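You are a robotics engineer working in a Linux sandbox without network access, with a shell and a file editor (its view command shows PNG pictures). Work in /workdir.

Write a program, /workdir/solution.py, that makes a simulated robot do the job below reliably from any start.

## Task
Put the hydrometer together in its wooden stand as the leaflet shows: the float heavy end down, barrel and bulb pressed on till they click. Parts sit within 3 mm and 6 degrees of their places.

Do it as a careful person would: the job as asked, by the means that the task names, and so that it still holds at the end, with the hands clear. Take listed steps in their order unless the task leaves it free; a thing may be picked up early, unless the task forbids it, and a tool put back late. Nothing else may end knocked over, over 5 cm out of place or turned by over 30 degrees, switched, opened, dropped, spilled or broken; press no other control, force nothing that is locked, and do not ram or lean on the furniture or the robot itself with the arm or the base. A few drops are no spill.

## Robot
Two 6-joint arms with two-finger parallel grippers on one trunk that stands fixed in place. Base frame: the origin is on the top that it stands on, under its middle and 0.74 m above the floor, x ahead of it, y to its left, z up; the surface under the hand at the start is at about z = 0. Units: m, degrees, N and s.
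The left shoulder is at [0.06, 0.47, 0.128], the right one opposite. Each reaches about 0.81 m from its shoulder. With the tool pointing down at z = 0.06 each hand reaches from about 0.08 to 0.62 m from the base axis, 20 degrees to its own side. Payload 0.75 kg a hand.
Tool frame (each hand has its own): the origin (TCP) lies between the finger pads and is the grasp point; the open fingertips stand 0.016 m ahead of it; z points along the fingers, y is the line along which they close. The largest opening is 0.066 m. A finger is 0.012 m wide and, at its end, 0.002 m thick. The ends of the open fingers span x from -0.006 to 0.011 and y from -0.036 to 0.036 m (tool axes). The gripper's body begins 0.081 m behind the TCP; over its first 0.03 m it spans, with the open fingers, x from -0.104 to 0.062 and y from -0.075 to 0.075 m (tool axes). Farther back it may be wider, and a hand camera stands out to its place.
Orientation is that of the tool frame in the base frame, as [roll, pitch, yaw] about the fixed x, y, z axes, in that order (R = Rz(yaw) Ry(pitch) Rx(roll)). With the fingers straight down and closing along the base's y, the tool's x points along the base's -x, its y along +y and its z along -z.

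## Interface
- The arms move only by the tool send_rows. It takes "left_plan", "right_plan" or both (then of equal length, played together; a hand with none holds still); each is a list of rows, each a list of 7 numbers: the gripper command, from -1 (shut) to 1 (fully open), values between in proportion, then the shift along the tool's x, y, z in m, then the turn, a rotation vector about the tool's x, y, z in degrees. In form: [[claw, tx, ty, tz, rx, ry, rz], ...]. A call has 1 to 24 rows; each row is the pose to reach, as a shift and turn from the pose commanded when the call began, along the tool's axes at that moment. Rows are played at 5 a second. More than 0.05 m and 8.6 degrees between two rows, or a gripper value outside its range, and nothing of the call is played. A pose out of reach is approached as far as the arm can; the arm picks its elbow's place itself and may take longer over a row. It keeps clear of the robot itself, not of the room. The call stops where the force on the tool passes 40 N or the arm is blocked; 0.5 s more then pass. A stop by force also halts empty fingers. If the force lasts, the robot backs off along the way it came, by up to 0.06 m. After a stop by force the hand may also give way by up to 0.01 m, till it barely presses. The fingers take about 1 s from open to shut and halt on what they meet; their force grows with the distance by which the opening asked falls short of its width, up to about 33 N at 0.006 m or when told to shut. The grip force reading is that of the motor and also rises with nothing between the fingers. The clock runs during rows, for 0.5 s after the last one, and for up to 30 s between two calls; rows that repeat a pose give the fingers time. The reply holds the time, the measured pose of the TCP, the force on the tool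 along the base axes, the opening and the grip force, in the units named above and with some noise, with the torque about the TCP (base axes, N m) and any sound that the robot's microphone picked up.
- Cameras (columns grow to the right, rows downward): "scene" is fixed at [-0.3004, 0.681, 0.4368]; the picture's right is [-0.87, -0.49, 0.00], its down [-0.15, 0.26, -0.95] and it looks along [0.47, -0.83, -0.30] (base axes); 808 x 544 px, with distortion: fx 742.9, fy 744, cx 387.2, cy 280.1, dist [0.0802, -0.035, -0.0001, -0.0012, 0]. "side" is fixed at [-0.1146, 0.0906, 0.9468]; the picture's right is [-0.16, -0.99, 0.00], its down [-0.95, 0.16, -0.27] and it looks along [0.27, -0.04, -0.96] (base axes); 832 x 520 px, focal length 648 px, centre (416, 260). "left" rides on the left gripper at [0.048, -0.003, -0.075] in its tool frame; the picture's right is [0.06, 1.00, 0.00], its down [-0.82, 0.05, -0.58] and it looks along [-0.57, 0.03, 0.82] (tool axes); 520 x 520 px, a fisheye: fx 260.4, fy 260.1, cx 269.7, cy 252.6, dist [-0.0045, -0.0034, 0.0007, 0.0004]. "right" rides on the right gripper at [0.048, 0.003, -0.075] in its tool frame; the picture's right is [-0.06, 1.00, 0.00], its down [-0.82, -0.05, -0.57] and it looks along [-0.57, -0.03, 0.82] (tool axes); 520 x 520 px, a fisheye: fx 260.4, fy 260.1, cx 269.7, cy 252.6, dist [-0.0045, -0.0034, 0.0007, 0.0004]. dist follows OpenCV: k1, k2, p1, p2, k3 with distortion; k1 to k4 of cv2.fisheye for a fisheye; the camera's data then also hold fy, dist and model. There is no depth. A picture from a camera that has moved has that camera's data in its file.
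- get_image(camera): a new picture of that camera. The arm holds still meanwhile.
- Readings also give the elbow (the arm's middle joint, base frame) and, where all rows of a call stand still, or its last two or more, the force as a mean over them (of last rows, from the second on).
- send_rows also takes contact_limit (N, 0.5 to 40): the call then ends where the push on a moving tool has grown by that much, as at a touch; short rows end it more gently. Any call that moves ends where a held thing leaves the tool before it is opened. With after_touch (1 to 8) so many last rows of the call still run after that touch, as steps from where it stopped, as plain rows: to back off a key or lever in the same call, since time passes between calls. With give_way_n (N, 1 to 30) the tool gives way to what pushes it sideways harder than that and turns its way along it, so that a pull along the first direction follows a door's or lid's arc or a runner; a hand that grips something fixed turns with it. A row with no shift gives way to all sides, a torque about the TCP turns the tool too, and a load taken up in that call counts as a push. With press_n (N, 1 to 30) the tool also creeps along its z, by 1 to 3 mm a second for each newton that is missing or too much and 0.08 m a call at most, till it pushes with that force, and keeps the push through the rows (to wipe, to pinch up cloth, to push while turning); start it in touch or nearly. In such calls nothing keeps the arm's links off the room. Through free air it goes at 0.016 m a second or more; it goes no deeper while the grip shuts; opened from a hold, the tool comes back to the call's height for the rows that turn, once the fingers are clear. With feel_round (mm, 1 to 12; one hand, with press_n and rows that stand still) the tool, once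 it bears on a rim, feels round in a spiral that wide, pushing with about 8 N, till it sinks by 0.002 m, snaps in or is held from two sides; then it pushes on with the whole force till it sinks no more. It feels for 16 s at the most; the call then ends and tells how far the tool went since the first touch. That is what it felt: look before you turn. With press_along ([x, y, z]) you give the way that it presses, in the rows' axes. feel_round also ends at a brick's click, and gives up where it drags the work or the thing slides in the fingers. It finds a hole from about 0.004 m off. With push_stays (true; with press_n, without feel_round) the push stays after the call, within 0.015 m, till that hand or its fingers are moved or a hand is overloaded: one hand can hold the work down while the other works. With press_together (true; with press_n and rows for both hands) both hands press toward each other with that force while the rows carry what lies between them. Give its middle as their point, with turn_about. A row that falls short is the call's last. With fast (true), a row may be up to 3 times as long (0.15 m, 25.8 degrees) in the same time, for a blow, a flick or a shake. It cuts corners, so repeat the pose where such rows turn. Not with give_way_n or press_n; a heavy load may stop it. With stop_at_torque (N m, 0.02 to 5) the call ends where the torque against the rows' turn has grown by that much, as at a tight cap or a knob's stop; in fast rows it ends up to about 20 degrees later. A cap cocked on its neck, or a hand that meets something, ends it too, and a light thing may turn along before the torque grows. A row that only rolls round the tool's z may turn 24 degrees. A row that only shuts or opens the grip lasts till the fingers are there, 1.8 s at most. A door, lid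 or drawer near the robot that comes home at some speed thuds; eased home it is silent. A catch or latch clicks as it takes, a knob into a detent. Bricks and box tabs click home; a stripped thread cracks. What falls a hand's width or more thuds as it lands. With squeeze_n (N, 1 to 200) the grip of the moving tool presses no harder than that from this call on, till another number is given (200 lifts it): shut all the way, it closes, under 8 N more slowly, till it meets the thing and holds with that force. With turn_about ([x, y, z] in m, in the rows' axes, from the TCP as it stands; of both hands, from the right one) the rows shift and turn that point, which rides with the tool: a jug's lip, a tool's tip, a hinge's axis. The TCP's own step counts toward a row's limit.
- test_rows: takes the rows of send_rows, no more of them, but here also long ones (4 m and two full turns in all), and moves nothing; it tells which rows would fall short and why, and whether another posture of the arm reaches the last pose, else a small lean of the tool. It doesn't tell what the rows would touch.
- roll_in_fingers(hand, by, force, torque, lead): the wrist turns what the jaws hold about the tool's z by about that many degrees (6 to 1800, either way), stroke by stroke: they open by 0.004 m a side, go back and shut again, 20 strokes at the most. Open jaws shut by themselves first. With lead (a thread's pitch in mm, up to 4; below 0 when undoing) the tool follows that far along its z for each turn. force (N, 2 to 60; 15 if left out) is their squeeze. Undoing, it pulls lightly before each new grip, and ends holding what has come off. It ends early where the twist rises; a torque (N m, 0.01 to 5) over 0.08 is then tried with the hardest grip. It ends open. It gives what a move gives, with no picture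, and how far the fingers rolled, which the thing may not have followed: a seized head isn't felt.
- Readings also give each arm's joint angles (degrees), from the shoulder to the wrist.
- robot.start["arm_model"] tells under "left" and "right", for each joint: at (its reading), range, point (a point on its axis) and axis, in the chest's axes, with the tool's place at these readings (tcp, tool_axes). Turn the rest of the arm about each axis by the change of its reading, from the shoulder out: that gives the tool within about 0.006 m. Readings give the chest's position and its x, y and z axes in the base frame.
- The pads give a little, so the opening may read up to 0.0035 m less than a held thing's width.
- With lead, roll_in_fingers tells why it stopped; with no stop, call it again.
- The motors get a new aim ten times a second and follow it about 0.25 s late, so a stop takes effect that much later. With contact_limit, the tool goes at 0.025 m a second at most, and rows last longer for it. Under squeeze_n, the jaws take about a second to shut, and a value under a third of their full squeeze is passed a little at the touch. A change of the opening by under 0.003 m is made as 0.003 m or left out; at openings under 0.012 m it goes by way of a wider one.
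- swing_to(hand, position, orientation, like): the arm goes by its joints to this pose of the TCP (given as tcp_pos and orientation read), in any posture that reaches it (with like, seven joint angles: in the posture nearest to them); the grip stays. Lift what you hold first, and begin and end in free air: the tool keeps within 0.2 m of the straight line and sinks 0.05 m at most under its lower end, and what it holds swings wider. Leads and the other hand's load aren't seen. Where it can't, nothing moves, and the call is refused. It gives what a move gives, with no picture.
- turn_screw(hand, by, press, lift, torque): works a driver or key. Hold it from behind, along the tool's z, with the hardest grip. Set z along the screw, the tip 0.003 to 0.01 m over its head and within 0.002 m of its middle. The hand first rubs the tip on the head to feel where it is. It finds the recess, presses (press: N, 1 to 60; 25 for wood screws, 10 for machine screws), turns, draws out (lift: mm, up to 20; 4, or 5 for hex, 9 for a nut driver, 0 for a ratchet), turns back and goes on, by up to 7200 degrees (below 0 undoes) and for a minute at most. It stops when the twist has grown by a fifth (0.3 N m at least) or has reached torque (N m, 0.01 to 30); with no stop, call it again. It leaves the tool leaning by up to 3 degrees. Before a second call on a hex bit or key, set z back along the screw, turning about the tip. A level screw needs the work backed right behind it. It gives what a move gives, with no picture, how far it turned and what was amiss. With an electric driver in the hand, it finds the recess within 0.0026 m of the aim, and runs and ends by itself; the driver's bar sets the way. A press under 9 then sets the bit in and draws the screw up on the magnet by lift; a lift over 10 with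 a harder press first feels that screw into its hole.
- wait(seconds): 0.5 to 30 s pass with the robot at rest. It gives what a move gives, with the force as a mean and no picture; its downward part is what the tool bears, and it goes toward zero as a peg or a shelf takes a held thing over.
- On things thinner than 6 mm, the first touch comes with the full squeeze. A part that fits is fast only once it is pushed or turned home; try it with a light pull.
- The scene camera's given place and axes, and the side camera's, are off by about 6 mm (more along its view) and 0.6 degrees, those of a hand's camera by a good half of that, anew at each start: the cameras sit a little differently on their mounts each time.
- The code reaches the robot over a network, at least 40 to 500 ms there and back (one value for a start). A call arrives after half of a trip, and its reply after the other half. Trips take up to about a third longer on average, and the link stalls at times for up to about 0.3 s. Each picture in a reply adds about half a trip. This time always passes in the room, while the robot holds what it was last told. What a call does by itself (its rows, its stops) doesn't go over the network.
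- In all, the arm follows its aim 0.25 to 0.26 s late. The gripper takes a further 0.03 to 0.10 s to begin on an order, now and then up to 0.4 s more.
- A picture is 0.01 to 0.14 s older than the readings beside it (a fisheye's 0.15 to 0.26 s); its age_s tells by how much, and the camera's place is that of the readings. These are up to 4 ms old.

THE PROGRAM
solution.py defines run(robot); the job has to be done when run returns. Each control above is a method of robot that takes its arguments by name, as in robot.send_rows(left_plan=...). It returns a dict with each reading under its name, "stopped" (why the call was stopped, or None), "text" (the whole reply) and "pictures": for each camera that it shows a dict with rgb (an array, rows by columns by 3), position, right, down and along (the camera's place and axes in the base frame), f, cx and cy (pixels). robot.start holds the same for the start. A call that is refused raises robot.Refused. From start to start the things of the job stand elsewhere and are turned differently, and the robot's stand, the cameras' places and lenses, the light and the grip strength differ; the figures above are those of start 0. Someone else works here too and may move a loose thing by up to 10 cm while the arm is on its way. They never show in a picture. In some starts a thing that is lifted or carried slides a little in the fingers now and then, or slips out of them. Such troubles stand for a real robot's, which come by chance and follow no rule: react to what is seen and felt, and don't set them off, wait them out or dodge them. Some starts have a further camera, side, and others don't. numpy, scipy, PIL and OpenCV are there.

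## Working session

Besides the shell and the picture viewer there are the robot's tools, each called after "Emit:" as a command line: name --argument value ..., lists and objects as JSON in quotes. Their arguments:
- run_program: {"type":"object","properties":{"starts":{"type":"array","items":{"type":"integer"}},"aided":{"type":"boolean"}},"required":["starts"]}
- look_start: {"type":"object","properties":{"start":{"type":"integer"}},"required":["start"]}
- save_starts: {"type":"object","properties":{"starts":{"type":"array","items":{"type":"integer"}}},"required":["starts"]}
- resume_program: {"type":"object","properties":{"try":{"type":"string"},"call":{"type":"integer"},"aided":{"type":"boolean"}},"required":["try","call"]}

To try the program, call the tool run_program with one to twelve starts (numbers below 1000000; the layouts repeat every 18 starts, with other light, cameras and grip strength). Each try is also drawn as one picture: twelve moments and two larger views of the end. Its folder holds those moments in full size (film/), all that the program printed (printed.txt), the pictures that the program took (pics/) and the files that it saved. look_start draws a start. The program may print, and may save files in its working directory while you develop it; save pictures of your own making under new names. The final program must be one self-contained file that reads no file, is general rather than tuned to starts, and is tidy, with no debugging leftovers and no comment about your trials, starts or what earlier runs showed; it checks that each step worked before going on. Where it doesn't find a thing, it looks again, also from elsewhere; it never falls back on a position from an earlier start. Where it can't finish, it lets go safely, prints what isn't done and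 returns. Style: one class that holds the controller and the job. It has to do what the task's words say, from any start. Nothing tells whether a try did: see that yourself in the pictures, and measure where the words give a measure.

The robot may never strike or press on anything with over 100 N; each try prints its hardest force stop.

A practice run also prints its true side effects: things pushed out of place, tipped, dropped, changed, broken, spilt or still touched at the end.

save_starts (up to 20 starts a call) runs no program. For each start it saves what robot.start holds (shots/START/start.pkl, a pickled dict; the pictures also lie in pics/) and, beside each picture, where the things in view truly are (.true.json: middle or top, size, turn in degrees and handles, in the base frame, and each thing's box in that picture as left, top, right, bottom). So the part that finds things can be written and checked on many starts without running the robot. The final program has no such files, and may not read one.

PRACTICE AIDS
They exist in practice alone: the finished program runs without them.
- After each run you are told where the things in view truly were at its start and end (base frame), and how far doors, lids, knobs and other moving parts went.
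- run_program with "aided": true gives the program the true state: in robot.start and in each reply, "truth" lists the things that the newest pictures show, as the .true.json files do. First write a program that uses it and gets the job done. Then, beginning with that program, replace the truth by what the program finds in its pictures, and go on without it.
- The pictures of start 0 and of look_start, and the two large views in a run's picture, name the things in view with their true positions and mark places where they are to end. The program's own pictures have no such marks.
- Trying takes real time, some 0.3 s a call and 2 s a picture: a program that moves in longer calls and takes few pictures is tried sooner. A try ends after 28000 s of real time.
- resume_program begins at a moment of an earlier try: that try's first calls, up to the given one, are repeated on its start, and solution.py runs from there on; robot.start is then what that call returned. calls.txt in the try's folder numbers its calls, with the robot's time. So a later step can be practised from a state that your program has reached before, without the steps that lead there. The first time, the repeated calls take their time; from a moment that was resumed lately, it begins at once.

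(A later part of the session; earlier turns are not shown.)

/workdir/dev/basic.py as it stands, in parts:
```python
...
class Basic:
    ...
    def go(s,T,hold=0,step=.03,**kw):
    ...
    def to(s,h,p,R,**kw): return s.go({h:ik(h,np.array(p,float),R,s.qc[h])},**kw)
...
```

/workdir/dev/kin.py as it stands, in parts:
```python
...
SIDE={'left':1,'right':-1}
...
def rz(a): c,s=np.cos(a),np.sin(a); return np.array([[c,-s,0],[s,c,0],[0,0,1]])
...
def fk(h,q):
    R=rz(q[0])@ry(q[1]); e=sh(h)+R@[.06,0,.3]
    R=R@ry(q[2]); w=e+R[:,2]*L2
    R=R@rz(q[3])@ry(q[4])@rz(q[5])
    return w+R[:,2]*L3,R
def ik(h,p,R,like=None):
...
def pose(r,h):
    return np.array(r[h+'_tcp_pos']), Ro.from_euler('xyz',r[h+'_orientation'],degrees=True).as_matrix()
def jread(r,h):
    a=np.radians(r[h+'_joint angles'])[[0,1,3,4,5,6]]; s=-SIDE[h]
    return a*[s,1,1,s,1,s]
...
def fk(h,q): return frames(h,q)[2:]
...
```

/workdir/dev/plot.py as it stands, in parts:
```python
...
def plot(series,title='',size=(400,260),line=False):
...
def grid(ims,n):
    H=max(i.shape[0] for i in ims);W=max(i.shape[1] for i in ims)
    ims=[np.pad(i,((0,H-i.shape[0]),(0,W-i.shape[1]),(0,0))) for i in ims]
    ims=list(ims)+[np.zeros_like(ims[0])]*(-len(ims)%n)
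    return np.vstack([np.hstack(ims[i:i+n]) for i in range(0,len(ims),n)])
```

```bash
cd /workdir; cat > solution.py <<'E'
import sys; sys.path.insert(0,'/workdir/dev')
from basic import *
def run(robot):
    b=Basic(robot)
    park={h:ik(h,np.array([.36,.45*SIDE[h],.27]),rz(-.1*SIDE[h])@D,b.qc[h]) for h in SIDE}
    b.go(park)
    h='left'
    b.to(h,[.27,.15,.25],rz(-1.)@D)
    def test(P):
        p0,R0=b.cmd[h]
        rows=[[1.,*map(float,R0.T@(np.array(p)-p0)),*map(float,Ro.from_matrix(R0.T@R).as_rotvec(degrees=True))] for p,R in P]
        return robot.test_rows(left_plan=rows)
    for z in (.02,.06,.12,.2,.3):
        for yaw in (-160,-80,0,80):
            R=rz(np.radians(yaw))@D
            r=test([([.27,.05,z],R),([0.,0.,z],R)])
            print(z,yaw,r['text'].replace('\n',' | '))
    print(r)
    for z in (.06,.2,.3):
        for x in (.04,.14):
            R=rz(-1.4)@D
            print(z,x,test([([.27,.25,z],R),([x,.25,z],R),([x,-.1,z],R)])['text'].replace('\n',' | '))
E
```

```text
(no output)
```

Emit:
run_program --starts '[0]' --aided true

```text
start 0: the program ran to its end; ended at 14 s after 28 calls; force stops 0; side effects: none; picture: runs/009_start0/film.png
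truly, at the start (base frame, m): rubber nozzle middle [0.102, 0.014, 0.03], turned 128.0 degrees; yellow collar middle [0.048, -0.17, 0.007], turned 114.0 degrees; striped float middle [0.16, -0.135, 0.056], turned -90.0 degrees; clear barrel middle [0.229, 0.239, 0.076], turned -126.0 degrees; red rubber bulb middle [0.261, -0.094, 0.023], turned 74.0 degrees; leaflet middle [0.456, -0.037, 0.133], turned -103.0 degrees; drying rack middle [0.203, 0.203, 0.025], turned -126.0 degrees; long drying rack middle [0.16, -0.22, 0.02], turned -90.0 degrees
truly, at the end (base frame, m): rubber nozzle middle [0.102, 0.014, 0.03], turned 128.0 degrees; yellow collar middle [0.048, -0.17, 0.007], turned 114.0 degrees; striped float middle [0.16, -0.135, 0.056], turned -90.0 degrees; clear barrel middle [0.229, 0.239, 0.076], turned -126.0 degrees; red rubber bulb middle [0.261, -0.094, 0.023], turned 74.0 degrees; drying rack middle [0.203, 0.203, 0.025], turned -126.0 degrees; leaflet middle [0.456, -0.037, 0.133], turned -103.0 degrees; long drying rack middle [0.16, -0.22, 0.02], turned -90.0 degrees
e reaches the last pose from here)", 'left hand would fall short': "row 2 (row 2: the arm would meet the robot's body; short by 0.17 m and 0.0 degrees; no clear posture reaches the last pose from here)", 'truth': [{'name': 'rubber nozzle', 'centre': [0.102, 0.014, 0.03], 'size': [0.032, 0.032, 0.059], 'yaw': 128.0, 'tilt': 0, 'foot_top_z': [0.0, 0.059]}, {'name': 'yellow collar', 'centre': [0.048, -0.17, 0.007], 'size': [0.042, 0.042, 0.014], 'yaw': 114.0, 'tilt': 0, 'foot_top_z': [0.0, 0.014]}, {'name': 'striped float', 'centre': [0.16, -0.135, 0.056], 'size': [0.014, 0.014, 0.095], 'yaw': -90.0, 'tilt': 0, 'foot_top_z': [0.008, 0.103]}, {'name': 'clear barrel', 'centre':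 [0.229, 0.239, 0.076], 'size': [0.027, 0.027, 0.135], 'yaw': -126.0, 'tilt': 0, 'foot_top_z': [0.008, 0.143]}, {'name': 'red rubber bulb', 'centre': [0.261, -0.094, 0.023], 'size': [0.05, 0.05, 0.072], 'yaw': 74.0, 'tilt': 78, 'foot_top_z': [-0.009, 0.055]}, {'name': 'drying rack', 'centre': [0.203, 0.203, 0.025], 'size': [0.17, 0.08, 0.05], 'yaw': -126.0, 'tilt': 0, 'foot_top_z': [0.0, 0.05]}, {'name': 'leaflet', 'centre': [0.456, -0.037, 0.133], 'size': [0.42, 0.193, 0.265], 'yaw': -103.0, 'tilt': 0, 'foot_top_z': [0.0, 0.265]}, {'name': 'long drying rack', 'centre': [0.16, -0.22, 0.02], 'size': [0.24, 0.08, 0.04], 'yaw': -90.0, 'tilt': 0, 'foot_top_z': [0.0, 0.04]}], 'pictures': {}}
0.06 0.04 left hand would fall short: row 2, 3 (row 2: the arm would meet the robot's body; short by 0.072 m and 0.0 degrees; no clear posture reaches the last pose from here)
0.06 0.14 left hand would fall short: row 3 (row 3: the arm would meet the robot's body; short by 0.23 m and 0.0 degrees; no clear posture reaches the last pose from here; it does with the tool turned by [-24.0, 17.0, -1.0] degrees about the base axes)
0.2 0.04 left hand would fall short: row 2, 3 (row 2: the arm would meet the robot's body; short by 0.074 m and 0.0 degrees; no clear posture reaches the last pose from here)
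0.2 0.14 left hand would fall short: row 3 (row 3: the arm would meet the robot's body; short by 0.234 m and 0.0 degrees; no clear posture reaches the last pose from here)
0.3 0.04 left hand would fall short: row 2, 3 (row 2: the arm would meet the robot's body; short by 0.076 m and 0.0 degrees; no clear posture reaches the last pose from here)
0.3 0.14 left hand would fall short: row 3 (row 3: the arm would meet the robot's body; short by 0.237 m and 0.0 degrees; no clear posture reaches the last pose from here)
```

```bash
cd /workdir; sed 's/left hand out of reach, approached as far as the arm can//g; s/the arm would meet the//g' runs/009_start0/printed.txt | cut -c1-260
```

```text
0.02 -160 left hand would fall short: row 2 (row 2:  robot's body; short by 0.166 m and 0.0 degrees; no clear posture reaches the last pose from here)
0.02 -80 left hand would fall short: row 2 (row 2:  robot's body; short by 0.166 m and 0.0 degrees; no clear posture reaches the last pose from here)
0.02 0 left hand would fall short: row 2 (row 2:  robot's body; short by 0.166 m and 0.0 degrees; no clear posture reaches the last pose from here)
0.02 80 left hand would fall short: row 2 (row 2:  robot's body; short by 0.167 m and 0.0 degrees; no clear posture reaches the last pose from here)
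0.06 -160 left hand would fall short: row 2 (row 2:  robot's body; short by 0.166 m and 0.0 degrees; no clear posture reaches the last pose from here)
0.06 -80 left hand would fall short: row 2 (row 2:  robot's body; short by 0.167 m and 0.0 degrees; no clear posture reaches the last pose from here)
0.06 0 left hand would fall short: row 2 (row 2:  robot's body; short by 0.166 m and 0.0 degrees; no clear posture reaches the last pose from here)
0.06 80 left hand would fall short: row 2 (row 2:  robot's body; short by 0.167 m and 0.0 degrees; no clear posture reaches the last pose from here)
0.12 -160 left hand would fall short: row 2 (row 2:  robot's body; short by 0.166 m and 0.0 degrees; no clear posture reaches the last pose from here)
0.12 -80 left hand would fall short: row 2 (row 2:  robot's body; short by 0.168 m and 0.0 degrees; no clear posture reaches the last pose from here)
0.12 0 left hand would fall short: row 2 (row 2:  robot's body; short by 0.167 m and 0.0 degrees; no clear posture reaches the last pose from here)
0.12 80 left hand would fall short: row 2 (row 2:  robot's body; short by 0.169 m and 0.0 degrees; no clear posture reaches the last pose from here)
0.2 -160 left hand would fall short: row 2 (row 2:  robot's body; short by 0.168 m and 0.0 degrees; no clear posture reaches the last pose from here)
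0.2 -80 left hand would fall short: row 2 (row 2:  robot's body; short by 0.167 m and 0.0 degrees; no clear posture reaches the last pose from here)
0.2 0 left hand would fall short: row 2 (row 2:  robot's body; short by 0.167 m and 0.0 degrees; no clear posture reaches the last pose from here)
0.2 80 left hand would fall short: row 2 (row 2:  robot's body; short by 0.169 m and 0.0 degrees; no clear posture reaches the last pose from here)
0.3 -160 left hand would fall short: row 2 (row 2:  robot's body; short by 0.168 m and 0.0 degrees; no clear posture reaches the last pose from here)
0.3 -80 left hand would fall short: row 2 (row 2:  robot's body; short by 0.169 m and 0.0 degrees; no clear posture reaches the last pose from here)
0.3 0 left hand would fall short: row 2 (row 2:  robot's body; short by 0.169 m and 0.0 degrees; no clear posture reaches the last pose from here)
0.3 80 left hand would fall short: row 2 (row 2:  robot's body; short by 0.17 m and 0.0 degrees; no clear posture reaches the last pose from here)
{'stopped': None, 'text': "left hand would fall short: row 2 (row 2:  robot's body; short by 0.17 m and 0.0 degrees; no clear posture reaches the last pose from here)", 'left hand would fall short': "row 2 (row 2:  robot's body; short by 0.17 m and 0.0 degrees
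0.06 0.04 left hand would fall short: row 2, 3 (row 2:  robot's body; short by 0.072 m and 0.0 degrees; no clear posture reaches the last pose from here)
0.06 0.14 left hand would fall short: row 3 (row 3:  robot's body; short by 0.23 m and 0.0 degrees; no clear posture reaches the last pose from here; it does with the tool turned by [-24.0, 17.0, -1.0] degrees about the base axes)
0.2 0.04 left hand would fall short: row 2, 3 (row 2:  robot's body; short by 0.074 m and 0.0 degrees; no clear posture reaches the last pose from here)
0.2 0.14 left hand would fall short: row 3 (row 3:  robot's body; short by 0.234 m and 0.0 degrees; no clear posture reaches the last pose from here)
0.3 0.04 left hand would fall short: row 2, 3 (row 2:  robot's body; short by 0.076 m and 0.0 degrees; no clear posture reaches the last pose from here)
0.3 0.14 left hand would fall short: row 3 (row 3:  robot's body; short by 0.237 m and 0.0 degrees; no clear posture reaches the last pose from here)
```

```bash
cd /workdir; cat > solution.py <<'E'
import sys; sys.path.insert(0,'/workdir/dev')
from basic import *
def run(robot):
    b=Basic(robot)
    park={h:ik(h,np.array([.36,.45*SIDE[h],.27]),rz(-.1*SIDE[h])@D,b.qc[h]) for h in SIDE}
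    b.go(park)
    for h in SIDE:
        s=SIDE[h]
        b.to(h,[.22,.17*s,.25],rz(-1.*s)@D)
        def test(P):
            p0,R0=b.cmd[h]
            rows=[[1.,*map(float,R0.T@(np.array(p)-p0)),*map(float,Ro.from_matrix(R0.T@R).as_rotvec(degrees=True))] for p,R in P]
            return robot.test_rows(**{h+'_plan':rows})['text'].replace('\n',' | ')
        for a in (74,76,77,78,80,82,84,86,88,90,93,96,100,105,110,120):
            q=b.qc[h].copy(); q[0]=-s*np.radians(a)
            print(h,a,test([fk(h,q)]))
        for a in (82,90,100):
            q=b.qc[h].copy(); q[0]=-s*np.radians(a); p,R=fk(h,q)
            try:
                r=robot.swing_to(hand=h,position=p.tolist(),orientation=Ro.from_matrix(R).as_euler('xyz',degrees=True).tolist())
                print(a,r['stopped'],r[h+'_joint angles'],r['text'][-200:])
                b.cmd[h]=(p,R);b.qc[h]=q
            except robot.Refused as e: print(a,'refused',e)
        p,R=fk(h,park[h])
        r=robot.swing_to(hand=h,position=p.tolist(),orientation=Ro.from_matrix(R).as_euler('xyz',degrees=True).tolist())
        b.cmd[h]=(p,R);b.qc[h]=park[h]
        print(r['time'],r[h+'_tcp_pos'],r[h+'_orientation'],p)
E
```

```text
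(no output)
```

Emit:
run_program --starts '[0]' --aided true

```text
start 0: the program ran to its end; ended at 24 s after 43 calls; force stops 0; side effects: none; picture: runs/010_start0/film.png
truly, at the start (base frame, m): rubber nozzle middle [0.102, 0.014, 0.03], turned 128.0 degrees; yellow collar middle [0.048, -0.17, 0.007], turned 114.0 degrees; striped float middle [0.16, -0.135, 0.056], turned -90.0 degrees; clear barrel middle [0.229, 0.239, 0.076], turned -126.0 degrees; red rubber bulb middle [0.261, -0.094, 0.023], turned 74.0 degrees; leaflet middle [0.456, -0.037, 0.133], turned -103.0 degrees; drying rack middle [0.203, 0.203, 0.025], turned -126.0 degrees; long drying rack middle [0.16, -0.22, 0.02], turned -90.0 degrees
truly, at the end (base frame, m): rubber nozzle middle [0.102, 0.014, 0.03], turned 128.0 degrees; yellow collar middle [0.048, -0.17, 0.007], turned 114.0 degrees; striped float middle [0.16, -0.135, 0.056], turned -90.0 degrees; clear barrel middle [0.229, 0.239, 0.076], turned -126.0 degrees; red rubber bulb middle [0.261, -0.094, 0.023], turned 74.0 degrees; drying rack middle [0.203, 0.203, 0.025], turned -126.0 degrees; long drying rack middle [0.16, -0.22, 0.02], turned -90.0 degrees
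m and 6.0 degrees; no clear posture reaches the last pose from here; it does with the tool turned by [-8.0, 13.0, 0.0] degrees about the base axes)
right 84 right hand would fall short: row 1 (row 1: the arm would meet the robot's body; short by 0.046 m and 8.0 degrees; no clear posture reaches the last pose from here; it does with the tool turned by [3.0, 15.0, 0.0] degrees about the base axes)
right 86 right hand would fall short: row 1 (row 1: the arm would meet the robot's body; short by 0.056 m and 10.0 degrees; no clear posture reaches the last pose from here; it does with the tool turned by [-18.0, 24.0, 0.0] degrees about the base axes)
right 88 right hand would fall short: row 1 (row 1: the arm would meet the robot's body; short by 0.069 m and 12.0 degrees; no clear posture reaches the last pose from here; it does with the tool turned by [3.0, 30.0, 0.0] degrees about the base axes)
right 90 right hand would fall short: row 1 (row 1: the arm would meet the robot's body; short by 0.081 m and 14.0 degrees; no clear posture reaches the last pose from here; it does with the tool turned by [2.0, 30.0, 0.0] degrees about the base axes)
right 93 right hand would fall short: row 1 (row 1: the arm would meet the robot's body; short by 0.097 m and 17.0 degrees; no clear posture reaches the last pose from here; it does with the tool turned by [1.0, 30.0, 0.0] degrees about the base axes)
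right 96 right hand would fall short: row 1 (row 1: the arm would meet the robot's body; short by 0.113 m and 19.0 degrees; no clear posture reaches the last pose from here)
right 100 right hand would fall short: row 1 (row 1: the arm would meet the robot's body; short by 0.137 m and 23.0 degrees; no clear posture reaches the last pose from here)
right 105 right hand would fall short: row 1 (row 1: the arm would meet the robot's body; short by 0.165 m and 29.0 degrees; no clear posture reaches the last pose from here)
right 110 right hand would fall short: row 1 (row 1: the arm would meet the robot's body; short by 0.19 m and 33.0 degrees; no clear posture reaches the last pose from here)
right 120 right hand would fall short: row 1 (row 1: the arm would meet the robot's body; short by 0.242 m and 42.0 degrees; no clear posture reaches the last pose from here)
82 refused it found no way there; nothing moved
90 refused it found no way there; nothing moved
100 refused it found no way there; nothing moved
24.0 [0.3624, -0.4484, 0.2643] [180.0, -0.8, -174.3] [ 0.36 -0.45  0.27]
```

```bash
cd /workdir; sed 's/hand would fall short//g; s/the arm would meet the//g' runs/010_start0/printed.txt | cut -c1-230 | head -24
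```

```text
left 74 every row is in reach
left 76 every row is in reach
left 77 every row is in reach
left 78 left : row 1 (row 1:  robot's body; short by 0.009 m and 2.0 degrees; no clear posture reaches the last pose from here; it does with the tool turned by [-4.0, 14.0, 0.0] degrees about the base axes)
left 80 left : row 1 (row 1:  robot's body; short by 0.021 m and 4.0 degrees; no clear posture reaches the last pose from here; it does with the tool turned by [-4.0, 15.0, 0.0] degrees about the base axes)
left 82 left : row 1 (row 1:  robot's body; short by 0.033 m and 5.0 degrees; no clear posture reaches the last pose from here; it does with the tool turned by [-3.0, 15.0, 0.0] degrees about the base axes)
left 84 left : row 1 (row 1:  robot's body; short by 0.045 m and 8.0 degrees; no clear posture reaches the last pose from here; it does with the tool turned by [-3.0, 15.0, 0.0] degrees about the base axes)
left 86 left : row 1 (row 1:  robot's body; short by 0.056 m and 10.0 degrees; no clear posture reaches the last pose from here; it does with the tool turned by [-4.0, 30.0, -1.0] degrees about the base axes)
left 88 left : row 1 (row 1:  robot's body; short by 0.069 m and 12.0 degrees; no clear posture reaches the last pose from here; it does with the tool turned by [-3.0, 30.0, -1.0] degrees about the base axes)
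left 90 left : row 1 (row 1:  robot's body; short by 0.079 m and 13.0 degrees; no clear posture reaches the last pose from here; it does with the tool turned by [-2.0, 30.0, -1.0] degrees about the base axes)
left 93 left : row 1 (row 1:  robot's body; short by 0.097 m and 17.0 degrees; no clear posture reaches the last pose from here; it does with the tool turned by [-1.0, 30.0, -1.0] degrees about the base axes)
left 96 left : row 1 (row 1:  robot's body; short by 0.114 m and 19.0 degrees; no clear posture reaches the last pose from here)
left 100 left : row 1 (row 1:  robot's body; short by 0.137 m and 23.0 degrees; no clear posture reaches the last pose from here)
left 105 left : row 1 (row 1:  robot's body; short by 0.165 m and 29.0 degrees; no clear posture reaches the last pose from here)
left 110 left : row 1 (row 1:  robot's body; short by 0.19 m and 33.0 degrees; no clear posture reaches the last pose from here)
left 120 left : row 1 (row 1:  robot's body; short by 0.242 m and 42.0 degrees; no clear posture reaches the last pose from here)
82 refused it found no way there; nothing moved
90 refused it found no way there; nothing moved
100 refused it found no way there; nothing moved
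14.2 [0.3624, 0.449, 0.2633] [179.9, -1.2, 174.2] [0.36 0.45 0.27]
right 74 every row is in reach
right 76 every row is in reach
right 77 every row is in reach
right 78 right : row 1 (row 1:  robot's body; short by 0.009 m and 2.0 degrees; no clear posture reaches the last pose from here; it does with the tool turned by [-7.0, 13.0, 0.0] degrees about the base axes)
```

```bash
cd /workdir
python3 - <<'E'
import sys;sys.path.insert(0,'/workdir/dev')
from kin import *;from plot import *
import pickle
P=pickle.load(open(f'/workdir/runs/008_start0/pics.pkl','rb'))
print([(i,p['tag'][:3]) for i,p in enumerate(P) if p['tag']!='far'])
cv2.imwrite('v/a.png',grid([P[i]['pic']['rgb'][:,:,::-1] for i in (2,5,9,24,29,31,34,40,45)],3))
E
```

```text
[(0, ''), (1, ''), (24, 'sta'), (25, 'sta'), (26, 'cle'), (27, 'cle'), (28, 'cle'), (29, 'cla'), (30, 'cla'), (31, 'cla'), (32, 'cla'), (33, 'cla'), (34, 'cla'), (35, 'oth'), (36, 'han'), (37, 'han'), (60, 'sta'), (61, 'sta'), (62, 'yel'), (63, 'yel'), (64, 'yel'), (65, 'str'), (66, 'str'), (67, 'str'), (68, 'red'), (69, 'red'), (70, 'red'), (71, 'cla'), (72, 'cla'), (73, 'cla'), (74, 'cla'), (75, 'cla'), (76, 'cla'), (77, 'oth'), (78, 'han'), (79, 'han')]
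```

View /workdir/v/a.png

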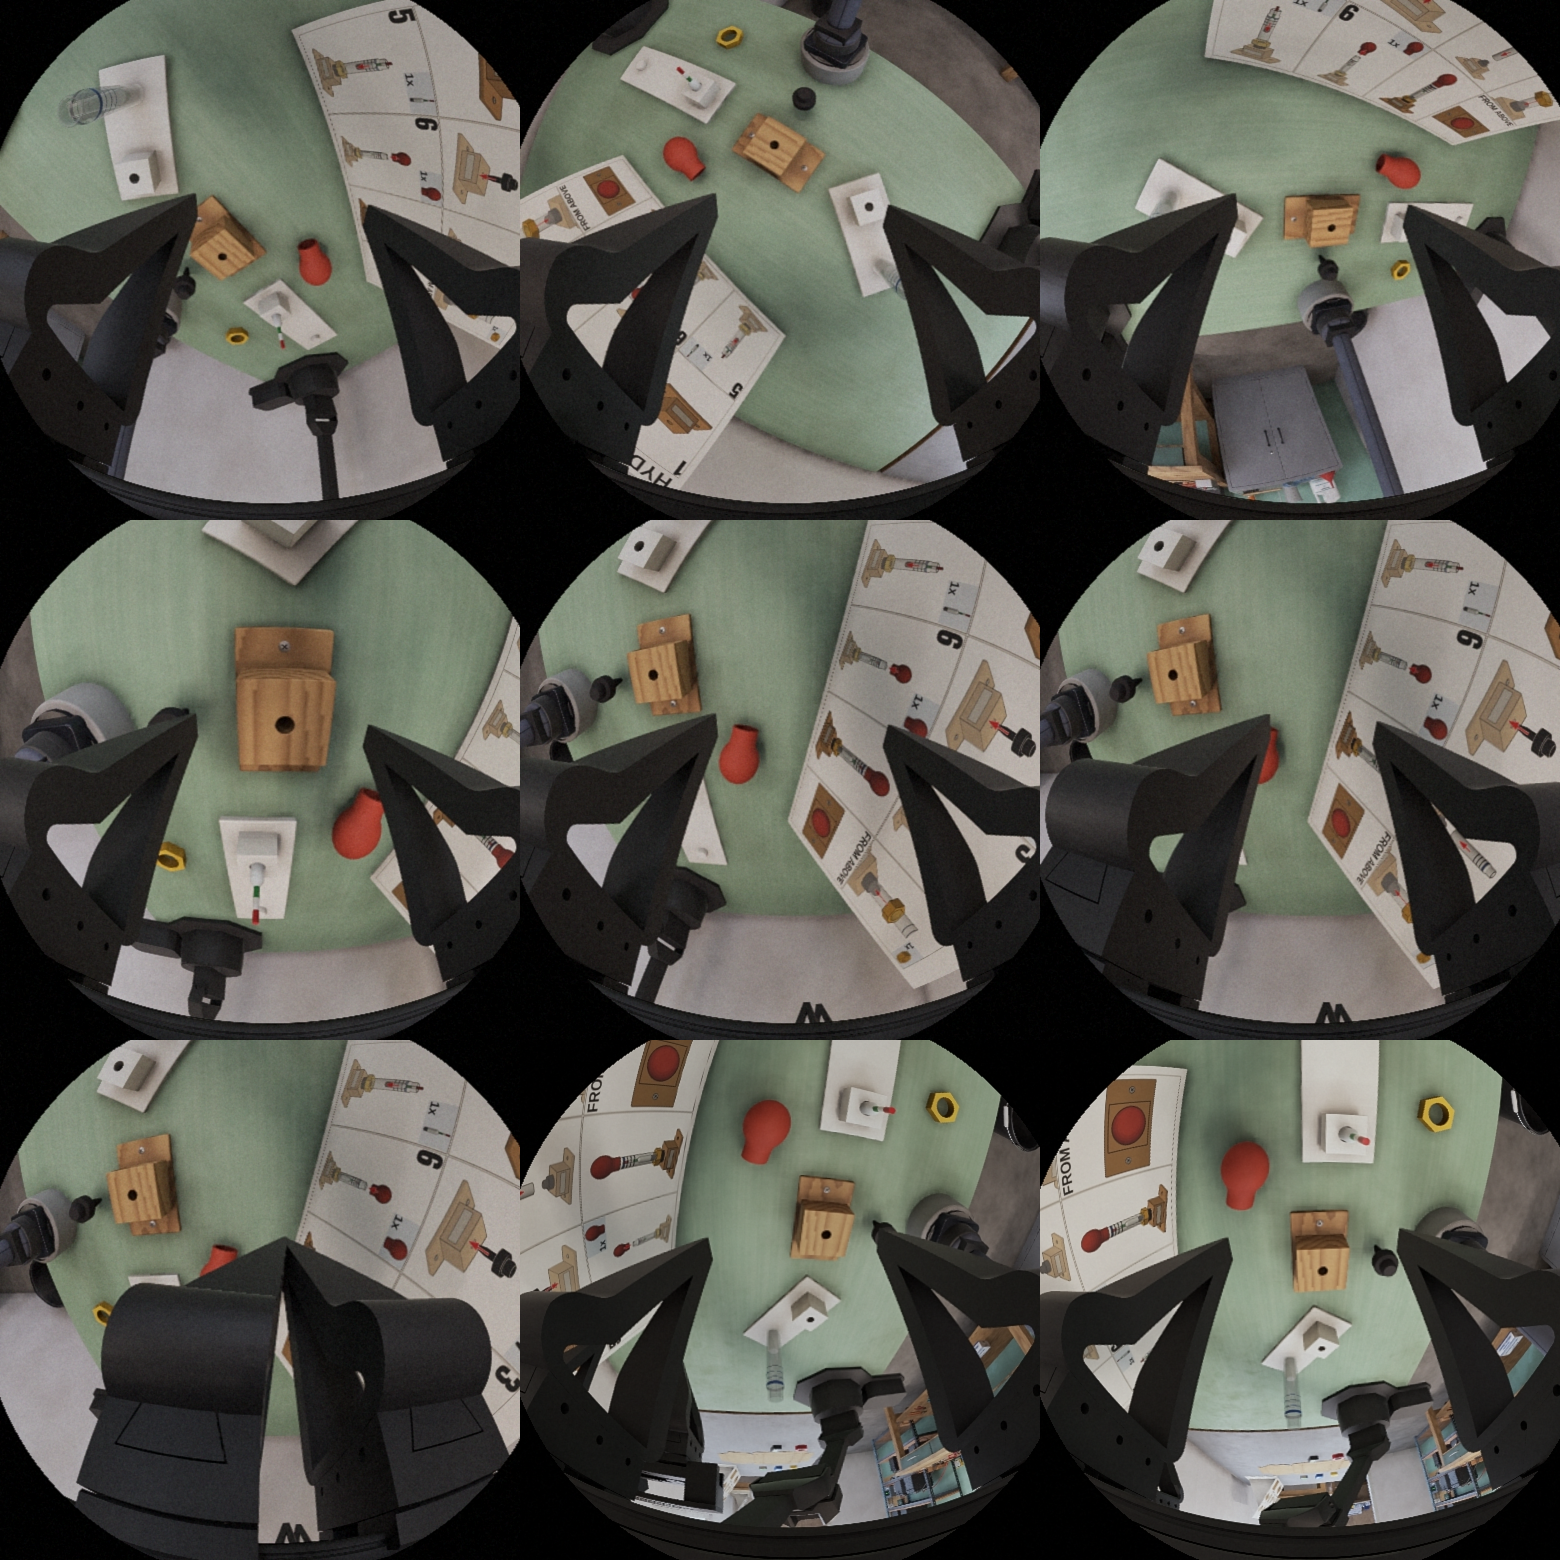

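```bash
cd /workdir; cat > dev/vis.py <<'E'
import numpy as np, cv2
from types import SimpleNamespace as NS
from kin import rx,ry,rz,Ro

def frame(R=np.eye(3),p=(0,0,0)):
    T=np.eye(4); T[:3,:3]=R; T[:3,3]=p; return T
def apply(T,X): return X@T[:3,:3].T+T[:3,3]
def inv(T): return frame(T[:3,:3].T,-T[:3,:3].T@T[:3,3])
def expm(w): return cv2.Rodrigues(np.asarray(w,float))[0]
def logm(R): return Ro.from_matrix(R).as_rotvec()
def nudge(T,d): return frame(expm(d[3:])@T[:3,:3],T[:3,3]+d[:3])
def cam_frame(p):
    U,_,V=np.linalg.svd(np.array([p['right'],p['down'],p['along']]).T)
    return frame(U@V,p['position'])
def project(p,X):
    k=p.get('dist',np.zeros(5)); x,y,z=X[...,0],X[...,1],X[...,2]
    if p.get('model')=='fisheye':
        r=np.hypot(x,y)+1e-12; t=np.arctan2(r,z); t2=np.minimum(t*t,2.)
        s=t*(1+t2*(k[0]+t2*(k[1]+t2*(k[2]+t2*k[3]))))/r
        u,v=x*s,y*s
    else:
        z=np.maximum(z,.02); x,y=x/z,y/z; r2=np.minimum(x*x+y*y,1.)
        s=1+r2*(k[0]+r2*(k[1]+r2*k[4]))
        u=x*s+2*k[2]*x*y+k[3]*(r2+2*x*x); v=y*s+k[2]*(r2+2*y*y)+2*k[3]*x*y
    return np.stack([p['f']*u+p['cx'],p.get('fy',p['f'])*v+p['cy']],-1)+PIX
PIX=np.zeros(2)
def unproject(p,uv):
    uv=np.asarray(uv,float); f=np.array([p['f'],p.get('fy',p['f'])]); m=(uv-[p['cx'],p['cy']])/f
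    for _ in range(5):
        if p.get('model')=='fisheye':
            t=np.linalg.norm(m,axis=-1,keepdims=True)+1e-12
            d=np.concatenate([m/t*np.sin(t),np.cos(t)],-1)
        else: d=np.concatenate([m,np.ones_like(m[...,:1])],-1)
        m=m+(uv-project(p,d))/f
    return d/np.linalg.norm(d,axis=-1,keepdims=True)

MAT=['none','wood','white','dark','red','yellow','blue','glass','green']
M={n:i for i,n in enumerate(MAT)}
def circle(r,n=40,at=(0,0)):
    a=np.arange(n)*2*np.pi/n
    return np.c_[np.cos(a),np.sin(a)]*r+at
def polygon(c,per):
    c=np.array(c,float)
    return np.concatenate([a+(b-a)*np.arange(per)[:,None]/per for a,b in zip(c,np.roll(c,-1,0))])
def rect(w,d,at=(0,0)): return polygon([(w/2,-d/2),(w/2,d/2),(-w/2,d/2),(-w/2,-d/2)],10)+at
def loft(*rings):
    """rings: (outline, z, material of the band up to the next ring), in mm; bottom outside -> top -> inside."""
    V=np.array([np.c_[o,np.full(len(o),z)] for o,z,m in rings])/1000
    return NS(V=V,mat=np.array([M[m] for o,z,m in rings[:-1]]))
def lathe(prof,at=(0,0)): return loft(*[(circle(max(r,1e-3),at=at),z,m) for r,z,m in prof])
def box(w,d,z0,z1,m,at=(0,0),hole=0):
    o=rect(w,d,at); c=circle(max(hole,1e-3),at=at); c=np.roll(c,5,0)
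    rings=[(o,z0,m),(o,z1,m),(c,z1,'dark')]
    if hole: rings.append((circle(1e-3,at=at),z1-.01,'dark'))
    return loft(*rings)

def faces(shape,T,eye):
    V=apply(T,shape.V); W=np.roll(V,-1,1)
    c=(V[:-1]+V[1:]+W[:-1]+W[1:])/4
    n=np.cross(W[:-1]-V[1:],W[1:]-V[:-1])
    return V,W,c,(n*(eye-c)).sum(-1)>0

def render(pic,C,items,size):
    """items: (id, shapes, T). label = id*16+material"""
    Ci=inv(C); jobs=[]
    for i,shapes,T in items:
        for s in shapes:
            V,W,c,front=faces(s,T,C[:3,3])
            a=project(pic,apply(Ci,V)); b=np.roll(a,-1,1)
            quads=np.round(np.stack([a[:-1],b[:-1],b[1:],a[1:]],2)*16).astype(np.int32)
            for k,m in enumerate(s.mat):
                if m and front[k].any(): jobs.append((abs(c[k,front[k],2].mean()-C[2,3]),i*16+int(m),quads[k,front[k]]))
    lab=np.zeros(size,np.uint8)
    for _,l,q in sorted(jobs,key=lambda j:-j[0]): cv2.fillPoly(lab,list(q),l,shift=4)
    return lab

def outline(pic,C,shapes,T,spacing=3.):
    """points (body frame) on silhouettes and paint borders, image normals, material inside, weight"""
    Ci=inv(C); Ti=inv(T); out=[]
    for s in shapes:
        V,W,c,front=faces(s,T,C[:3,3]); mat=np.broadcast_to(s.mat[:,None],front.shape)
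        pad=lambda a:np.concatenate([a[:1]*0,a,a[:1]*0])
        f,m,cc=pad(front)>0,pad(mat),pad(c)
        differ=(f[:-1]!=f[1:])|(m[:-1]!=m[1:])
        for sel,A,B,ce,mm in ((differ&f[:-1],V,W,cc[:-1],m[:-1]),(differ&f[1:],V,W,cc[1:],m[1:]),
                              (front&~np.roll(front,1,1),V[:-1],V[1:],c,mat),(front&~np.roll(front,-1,1),W[:-1],W[1:],c,mat)):
            sel=sel&(mm>0)
            out.append((A[sel],B[sel],ce[sel],mm[sel]))
    A,B,c,m=[np.concatenate(x) for x in zip(*out)]
    a,b=project(pic,apply(Ci,A)),project(pic,apply(Ci,B))
    L=np.linalg.norm(b-a,axis=1); n=np.where(L>.05,np.clip(np.ceil(L/spacing),1,12),0).astype(int)
    i=np.repeat(np.arange(len(n)),n); t=((np.arange(len(i))-np.repeat(np.cumsum(n)-n,n)+.5)/n[i])[:,None]
    X=A[i]+(B-A)[i]*t
    u=project(pic,apply(Ci,X)); d=project(pic,apply(Ci,X+(B-A)[i]*.01))-u
    N=d[:,::-1]*[1,-1]/(np.linalg.norm(d,axis=1,keepdims=True)+1e-12)
    inner=project(pic,apply(Ci,X+(c[i]-X)*.01))-u
    N*=-np.sign((inner*N).sum(1))[:,None]
    return apply(Ti,X),u,N,m[i],np.minimum(L[i]/n[i]/spacing,1)

def sample(img,uv):
    s=uv.shape[:-1]; uv=uv.reshape(s[0],-1,2).astype(np.float32)
    return cv2.remap(img,uv[...,0],uv[...,1],cv2.INTER_LINEAR,borderMode=cv2.BORDER_REPLICATE).reshape(s+img.shape[2:])
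def label_at(lab,uv):
    k=np.round(uv).astype(int); ok=(k>=2).all(-1)&(k[...,0]<lab.shape[1]-2)&(k[...,1]<lab.shape[0]-2)
    return np.where(ok,lab[np.clip(k[...,1],0,lab.shape[0]-1),np.clip(k[...,0],0,lab.shape[1]-1)],255)
def load(s): 
    import pickle
    return pickle.load(open(f'/workdir/shots/{s}/start.pkl','rb'))
def truth(s):
    import json,glob
    return {t['name']:t for f in glob.glob(f'/workdir/shots/{s}/pics/*.true.json') for t in json.load(open(f))['things']}
def overlay(pic,C,items,z=3,crop=None,col=(255,0,255)):
    im=cv2.resize(np.ascontiguousarray(pic['rgb'][:,:,::-1]),None,fx=z,fy=z,interpolation=cv2.INTER_CUBIC); U=[]
    for i,shapes,T in items:
        X,u,N,m,w=outline(pic,C,shapes,T); U.append(u)
        for p in u: cv2.circle(im,tuple(int(x) for x in np.round(((p+.5)*z-.5)*16)),12,col,-1,shift=4)
    if crop:
        U=np.concatenate(U); c=(U.min(0)+U.max(0))/2*z
        im=cv2.getRectSubPix(im,crop,tuple(map(float,np.round(c))))
    return im
E
python3 - <<'E'
import sys;sys.path.insert(0,'/workdir/dev')
from vis import *;from plot import *
import pickle
# colours and finger positions over starts
ims=[]
for s in range(12):
    d=load(s)
    for h in ('left','right'):
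        ims.append(np.ascontiguousarray(d['pictures'][h]['rgb'][160:260,160:400,::-1]))
cv2.imwrite('v/a.png',grid(ims,6))
d=load(0);p=d['pictures']['side'];C=cam_frame(p)
def on(uv,z):
    r=C[:3,:3]@unproject(p,uv); return np.round((C[:3,3]+r*(z-C[2,3])/r[2])*1000,1)
print([on(u,.008) for u in [(386,229),(462,219),(469,263),(393,275)]],on((427,239),.04))
E
```

```text
[array([205.8,  83.9,   8. ]), array([202.8, -33.5,   8. ]), array([132.1, -31.1,   8. ]), array([132.4,  84.6,   8. ])] [169.8  27.1  40. ]
```

View /workdir/v/a.png

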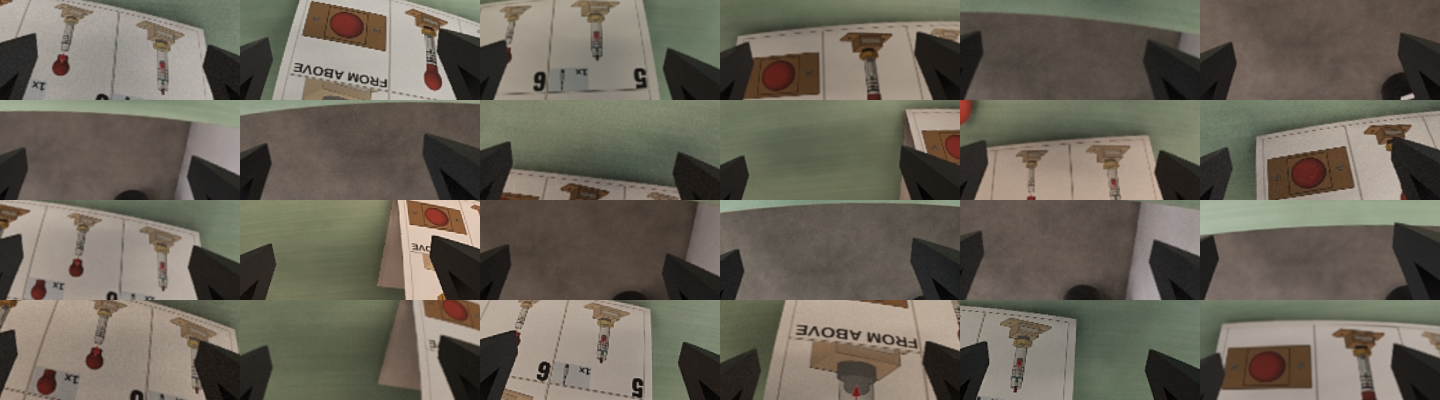

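```bash
cd /workdir; cat >> dev/vis.py <<'E'

TABLE=np.array([108.,131.,99.])
def balance(rgb):
    a=cv2.blur(rgb,(5,5))[::3,::3].reshape(-1,3).astype(float)+1
    g=(a[:,1]>1.06*a[:,0])&(a[:,1]>1.1*a[:,2])&(a[:,1]>50)
    if g.mean()<.01: return rgb.astype(np.float32)
    return (rgb*(TABLE/np.median(a[g],0))).astype(np.float32)
FEATURE={'wood':(1,-1,0),'white':(.5,-1,.5),'dark':(-.2,-.4,-.2),'red':(1,-1,0),'yellow':(.6,0,-.6),'blue':(-.7,-.3,1),'glass':(0,-1,1),'green':(-.5,1,-.5)}
FEAT=np.array([(0,0,0)]+[FEATURE[m] for m in MAT[1:]],np.float32)
def classes(img):
    a=cv2.GaussianBlur(img,(0,0),.8)+2; R,G,B=a[...,0],a[...,1],a[...,2]
    rg,bg=R/G,B/G; lab=np.zeros(R.shape,np.uint8)
    lab[(rg<.95)&(bg<.92)]=M['green']
    lab[(rg>.96)&(rg<1.25)&(bg>.8)&(bg<1.1)&(G>95)]=M['white']
    lab[(rg>1.25)&(bg<.72)]=M['wood']
    lab[(rg>1.1)&(rg<1.7)&(bg<.36)]=M['yellow']
    lab[(rg>2.0)&(bg>.55)]=M['red']
    lab[(bg>1.2)&(rg<.85)]=M['blue']
    lab[a.max(-1)<48]=M['dark']
    return lab
def search(img,u,N,m,reach):
    s=np.arange(-reach-2,reach+2.01,.5)
    tang=N[:,::-1]*[1,-1]
    P=u[:,None,None]+N[:,None,None]*s[:,None,None]+tang[:,None,None]*np.array([-1,0,1.])[:,None]
    f=(sample(img,P).mean(2)*FEAT[m][:,None]).sum(-1)
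    g=(f[:,:-4]+f[:,1:-3]-f[:,3:-1]-f[:,4:])/2; s=s[2:-2]
    peak=(g[:,1:-1]>=g[:,:-2])&(g[:,1:-1]>g[:,2:])
    k=np.argmax(peak*np.minimum(g[:,1:-1],25+.1*g[:,1:-1])*np.exp(-.5*(s[1:-1]/reach)**2),1)+1; i=np.arange(len(k))
    a,b,c=g[i,k-1],g[i,k],g[i,k+1]
    return s[k]+.25*(a-c)/np.minimum(a-2*b+c,-1e-6)*peak[i,k-1],b*peak[i,k-1]
def measure(pic,img,C,lab,hidden,i,shapes,T,reach):
    X,u,N,m,w=outline(pic,C,shapes,T)
    own=i*16+m
    ok=(label_at(lab,u-N*1.2)==own)&(label_at(lab,u+N*1.5)!=own)&(label_at(hidden,u)==0)&(label_at(lab,u+N*2)%16!=m)
    X,u,N,m,w=X[ok],u[ok],N[ok],m[ok],w[ok]
    if not len(X): return None
    d,g=search(img,u,N,m,reach)
    ok=g>4
    return NS(X=X[ok],u=(u+N*d[:,None])[ok],N=N[ok],w=(w*np.clip(g/15,0,1))[ok],m=m[ok],total=w.sum(),d=d[ok],g=g[ok])
E
cat > dev/fit1.py <<'E'
from vis import *
from kin import *
import pickle,sys
from scipy.optimize import least_squares,minimize
from plot import *
d0=dict(sw=120,sd=70,sz=8,bw=60,bd=56,bz=40,bh=5.5, rx=45,rw=40,rz=50,rh=6, lx=-85,lw=42,lz=40)
def shapes(d):
    return dict(stand=[box(d['sw'],d['sd'],0,d['sz'],'wood'),box(d['bw'],d['bd'],d['sz'],d['bz'],'wood',hole=d['bh'])],
      short=[box(170,80,0,8,'white'),box(d['rw'],d['rw'],8,d['rz'],'white',at=(d['rx'],0),hole=d['rh'])],
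      long=[box(240,80,0,8,'white'),box(d['lw'],d['lw'],8,d['lz'],'white',at=(d['lx'],0))])
def hidden(p,img):
    h=np.zeros(img.shape[:2],np.uint8)
    dark=(cv2.blur(img,(3,3)).max(-1)<62).astype(np.uint8)
    dark=cv2.morphologyEx(dark,cv2.MORPH_OPEN,np.ones((3,3)))
    n,l,st,_=cv2.connectedComponentsWithStats(dark)
    return cv2.dilate(((st[:,4]>1500)[l]&(dark>0)).astype(np.uint8),np.ones((9,9)))
def flat(x,y,a): return frame(rz(a),[x,y,0])
def coarse(p,cl,C,items):
    lab=render(p,C,items,cl.shape); m=lab%16
    pts=np.argwhere(m>0)[::7]; want=m[pts[:,0],pts[:,1]]
    ring=np.argwhere((cv2.dilate(m,np.ones((11,11)))>0)&(m==0))[::5]
    rays=unproject(p,np.r_[pts,ring][:,::-1]); want=np.r_[want,np.full(len(ring),M['green'])]
    best=np.zeros(3)
    for step,n in ((1.5,5),(.5,3)):
        g=np.stack(np.meshgrid(*[np.arange(-n,n+1)*np.radians(step)]*3),-1).reshape(-1,3)+best
        sc=[(label_at(cl,project(p,rays@R))==want).mean() for R in Ro.from_rotvec(g).as_matrix()]
        best=g[np.argmax(sc)]
    return C@frame(expm(best)),max(sc)
def run(name,stand0):
    P=[p for p in pickle.load(open(f'/workdir/runs/{name}/pics.pkl','rb')) if p['tag'] in('far','stand','')]
    th={t['name']:t for p in P for t in p['truth']}
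    B={n:np.r_[th[k]['centre'][:2],np.radians(th[k]['yaw'])] for n,k in (('short','drying rack'),('long','long drying rack'))}
    B['stand']=np.array(stand0); names=['stand','short','long']; d=dict(d0)
    items=lambda:[(i+1,S[n],flat(*B[n])) for i,n in enumerate(names)]
    S=shapes(d)
    for v in P:
        v['img']=balance(v['pic']['rgb']); v['hid']=hidden(v['pic'],v['img'])
        v['C'],v['sc']=coarse(v['pic'],classes(v['img']),cam_frame(v['pic']),items())
    return P,B
if __name__=='__main__':
    P,B=run('008_start0',[.1685,.026,np.radians(-91)])
    pickle.dump((P,B),open('/tmp/fit0.pkl','wb'))
    print(np.round([v['sc'] for v in P],2))
    S=shapes(d0); it=[(i+1,S[n],flat(*B[n])) for i,n in enumerate(['stand','short','long'])]
    pal=np.array([(90,0,90),(30,100,170),(255,255,255),(0,0,0),(0,0,255),(0,255,255),(255,0,0),(0,0,0),(0,150,0)],np.uint8)
    cv2.imwrite('/workdir/v/a.png',grid([overlay(P[i]['pic'],P[i]['C'],it,z=1) for i in (3,24,30)]+[pal[classes(P[i]['img'])] for i in (3,24,30)],3))
E
cd dev; time python3 fit1.py
```

```text
[0.58 0.74 0.39 0.39 0.39 0.46 0.42 0.36 0.45 0.36 0.4  0.4  0.36 0.38
 0.43 0.38 0.44 0.43 0.36 0.4  0.43 0.39 0.33 0.44 0.48 0.48 0.32 0.36
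 0.36 0.38 0.25 0.33 0.37 0.35 0.29 0.38 0.34 0.41 0.4  0.36 0.33 0.31
 0.26 0.34 0.38 0.29 0.34 0.39 0.31 0.35]
real	0m34.788s
user	0m34.186s
sys	0m0.776s
```

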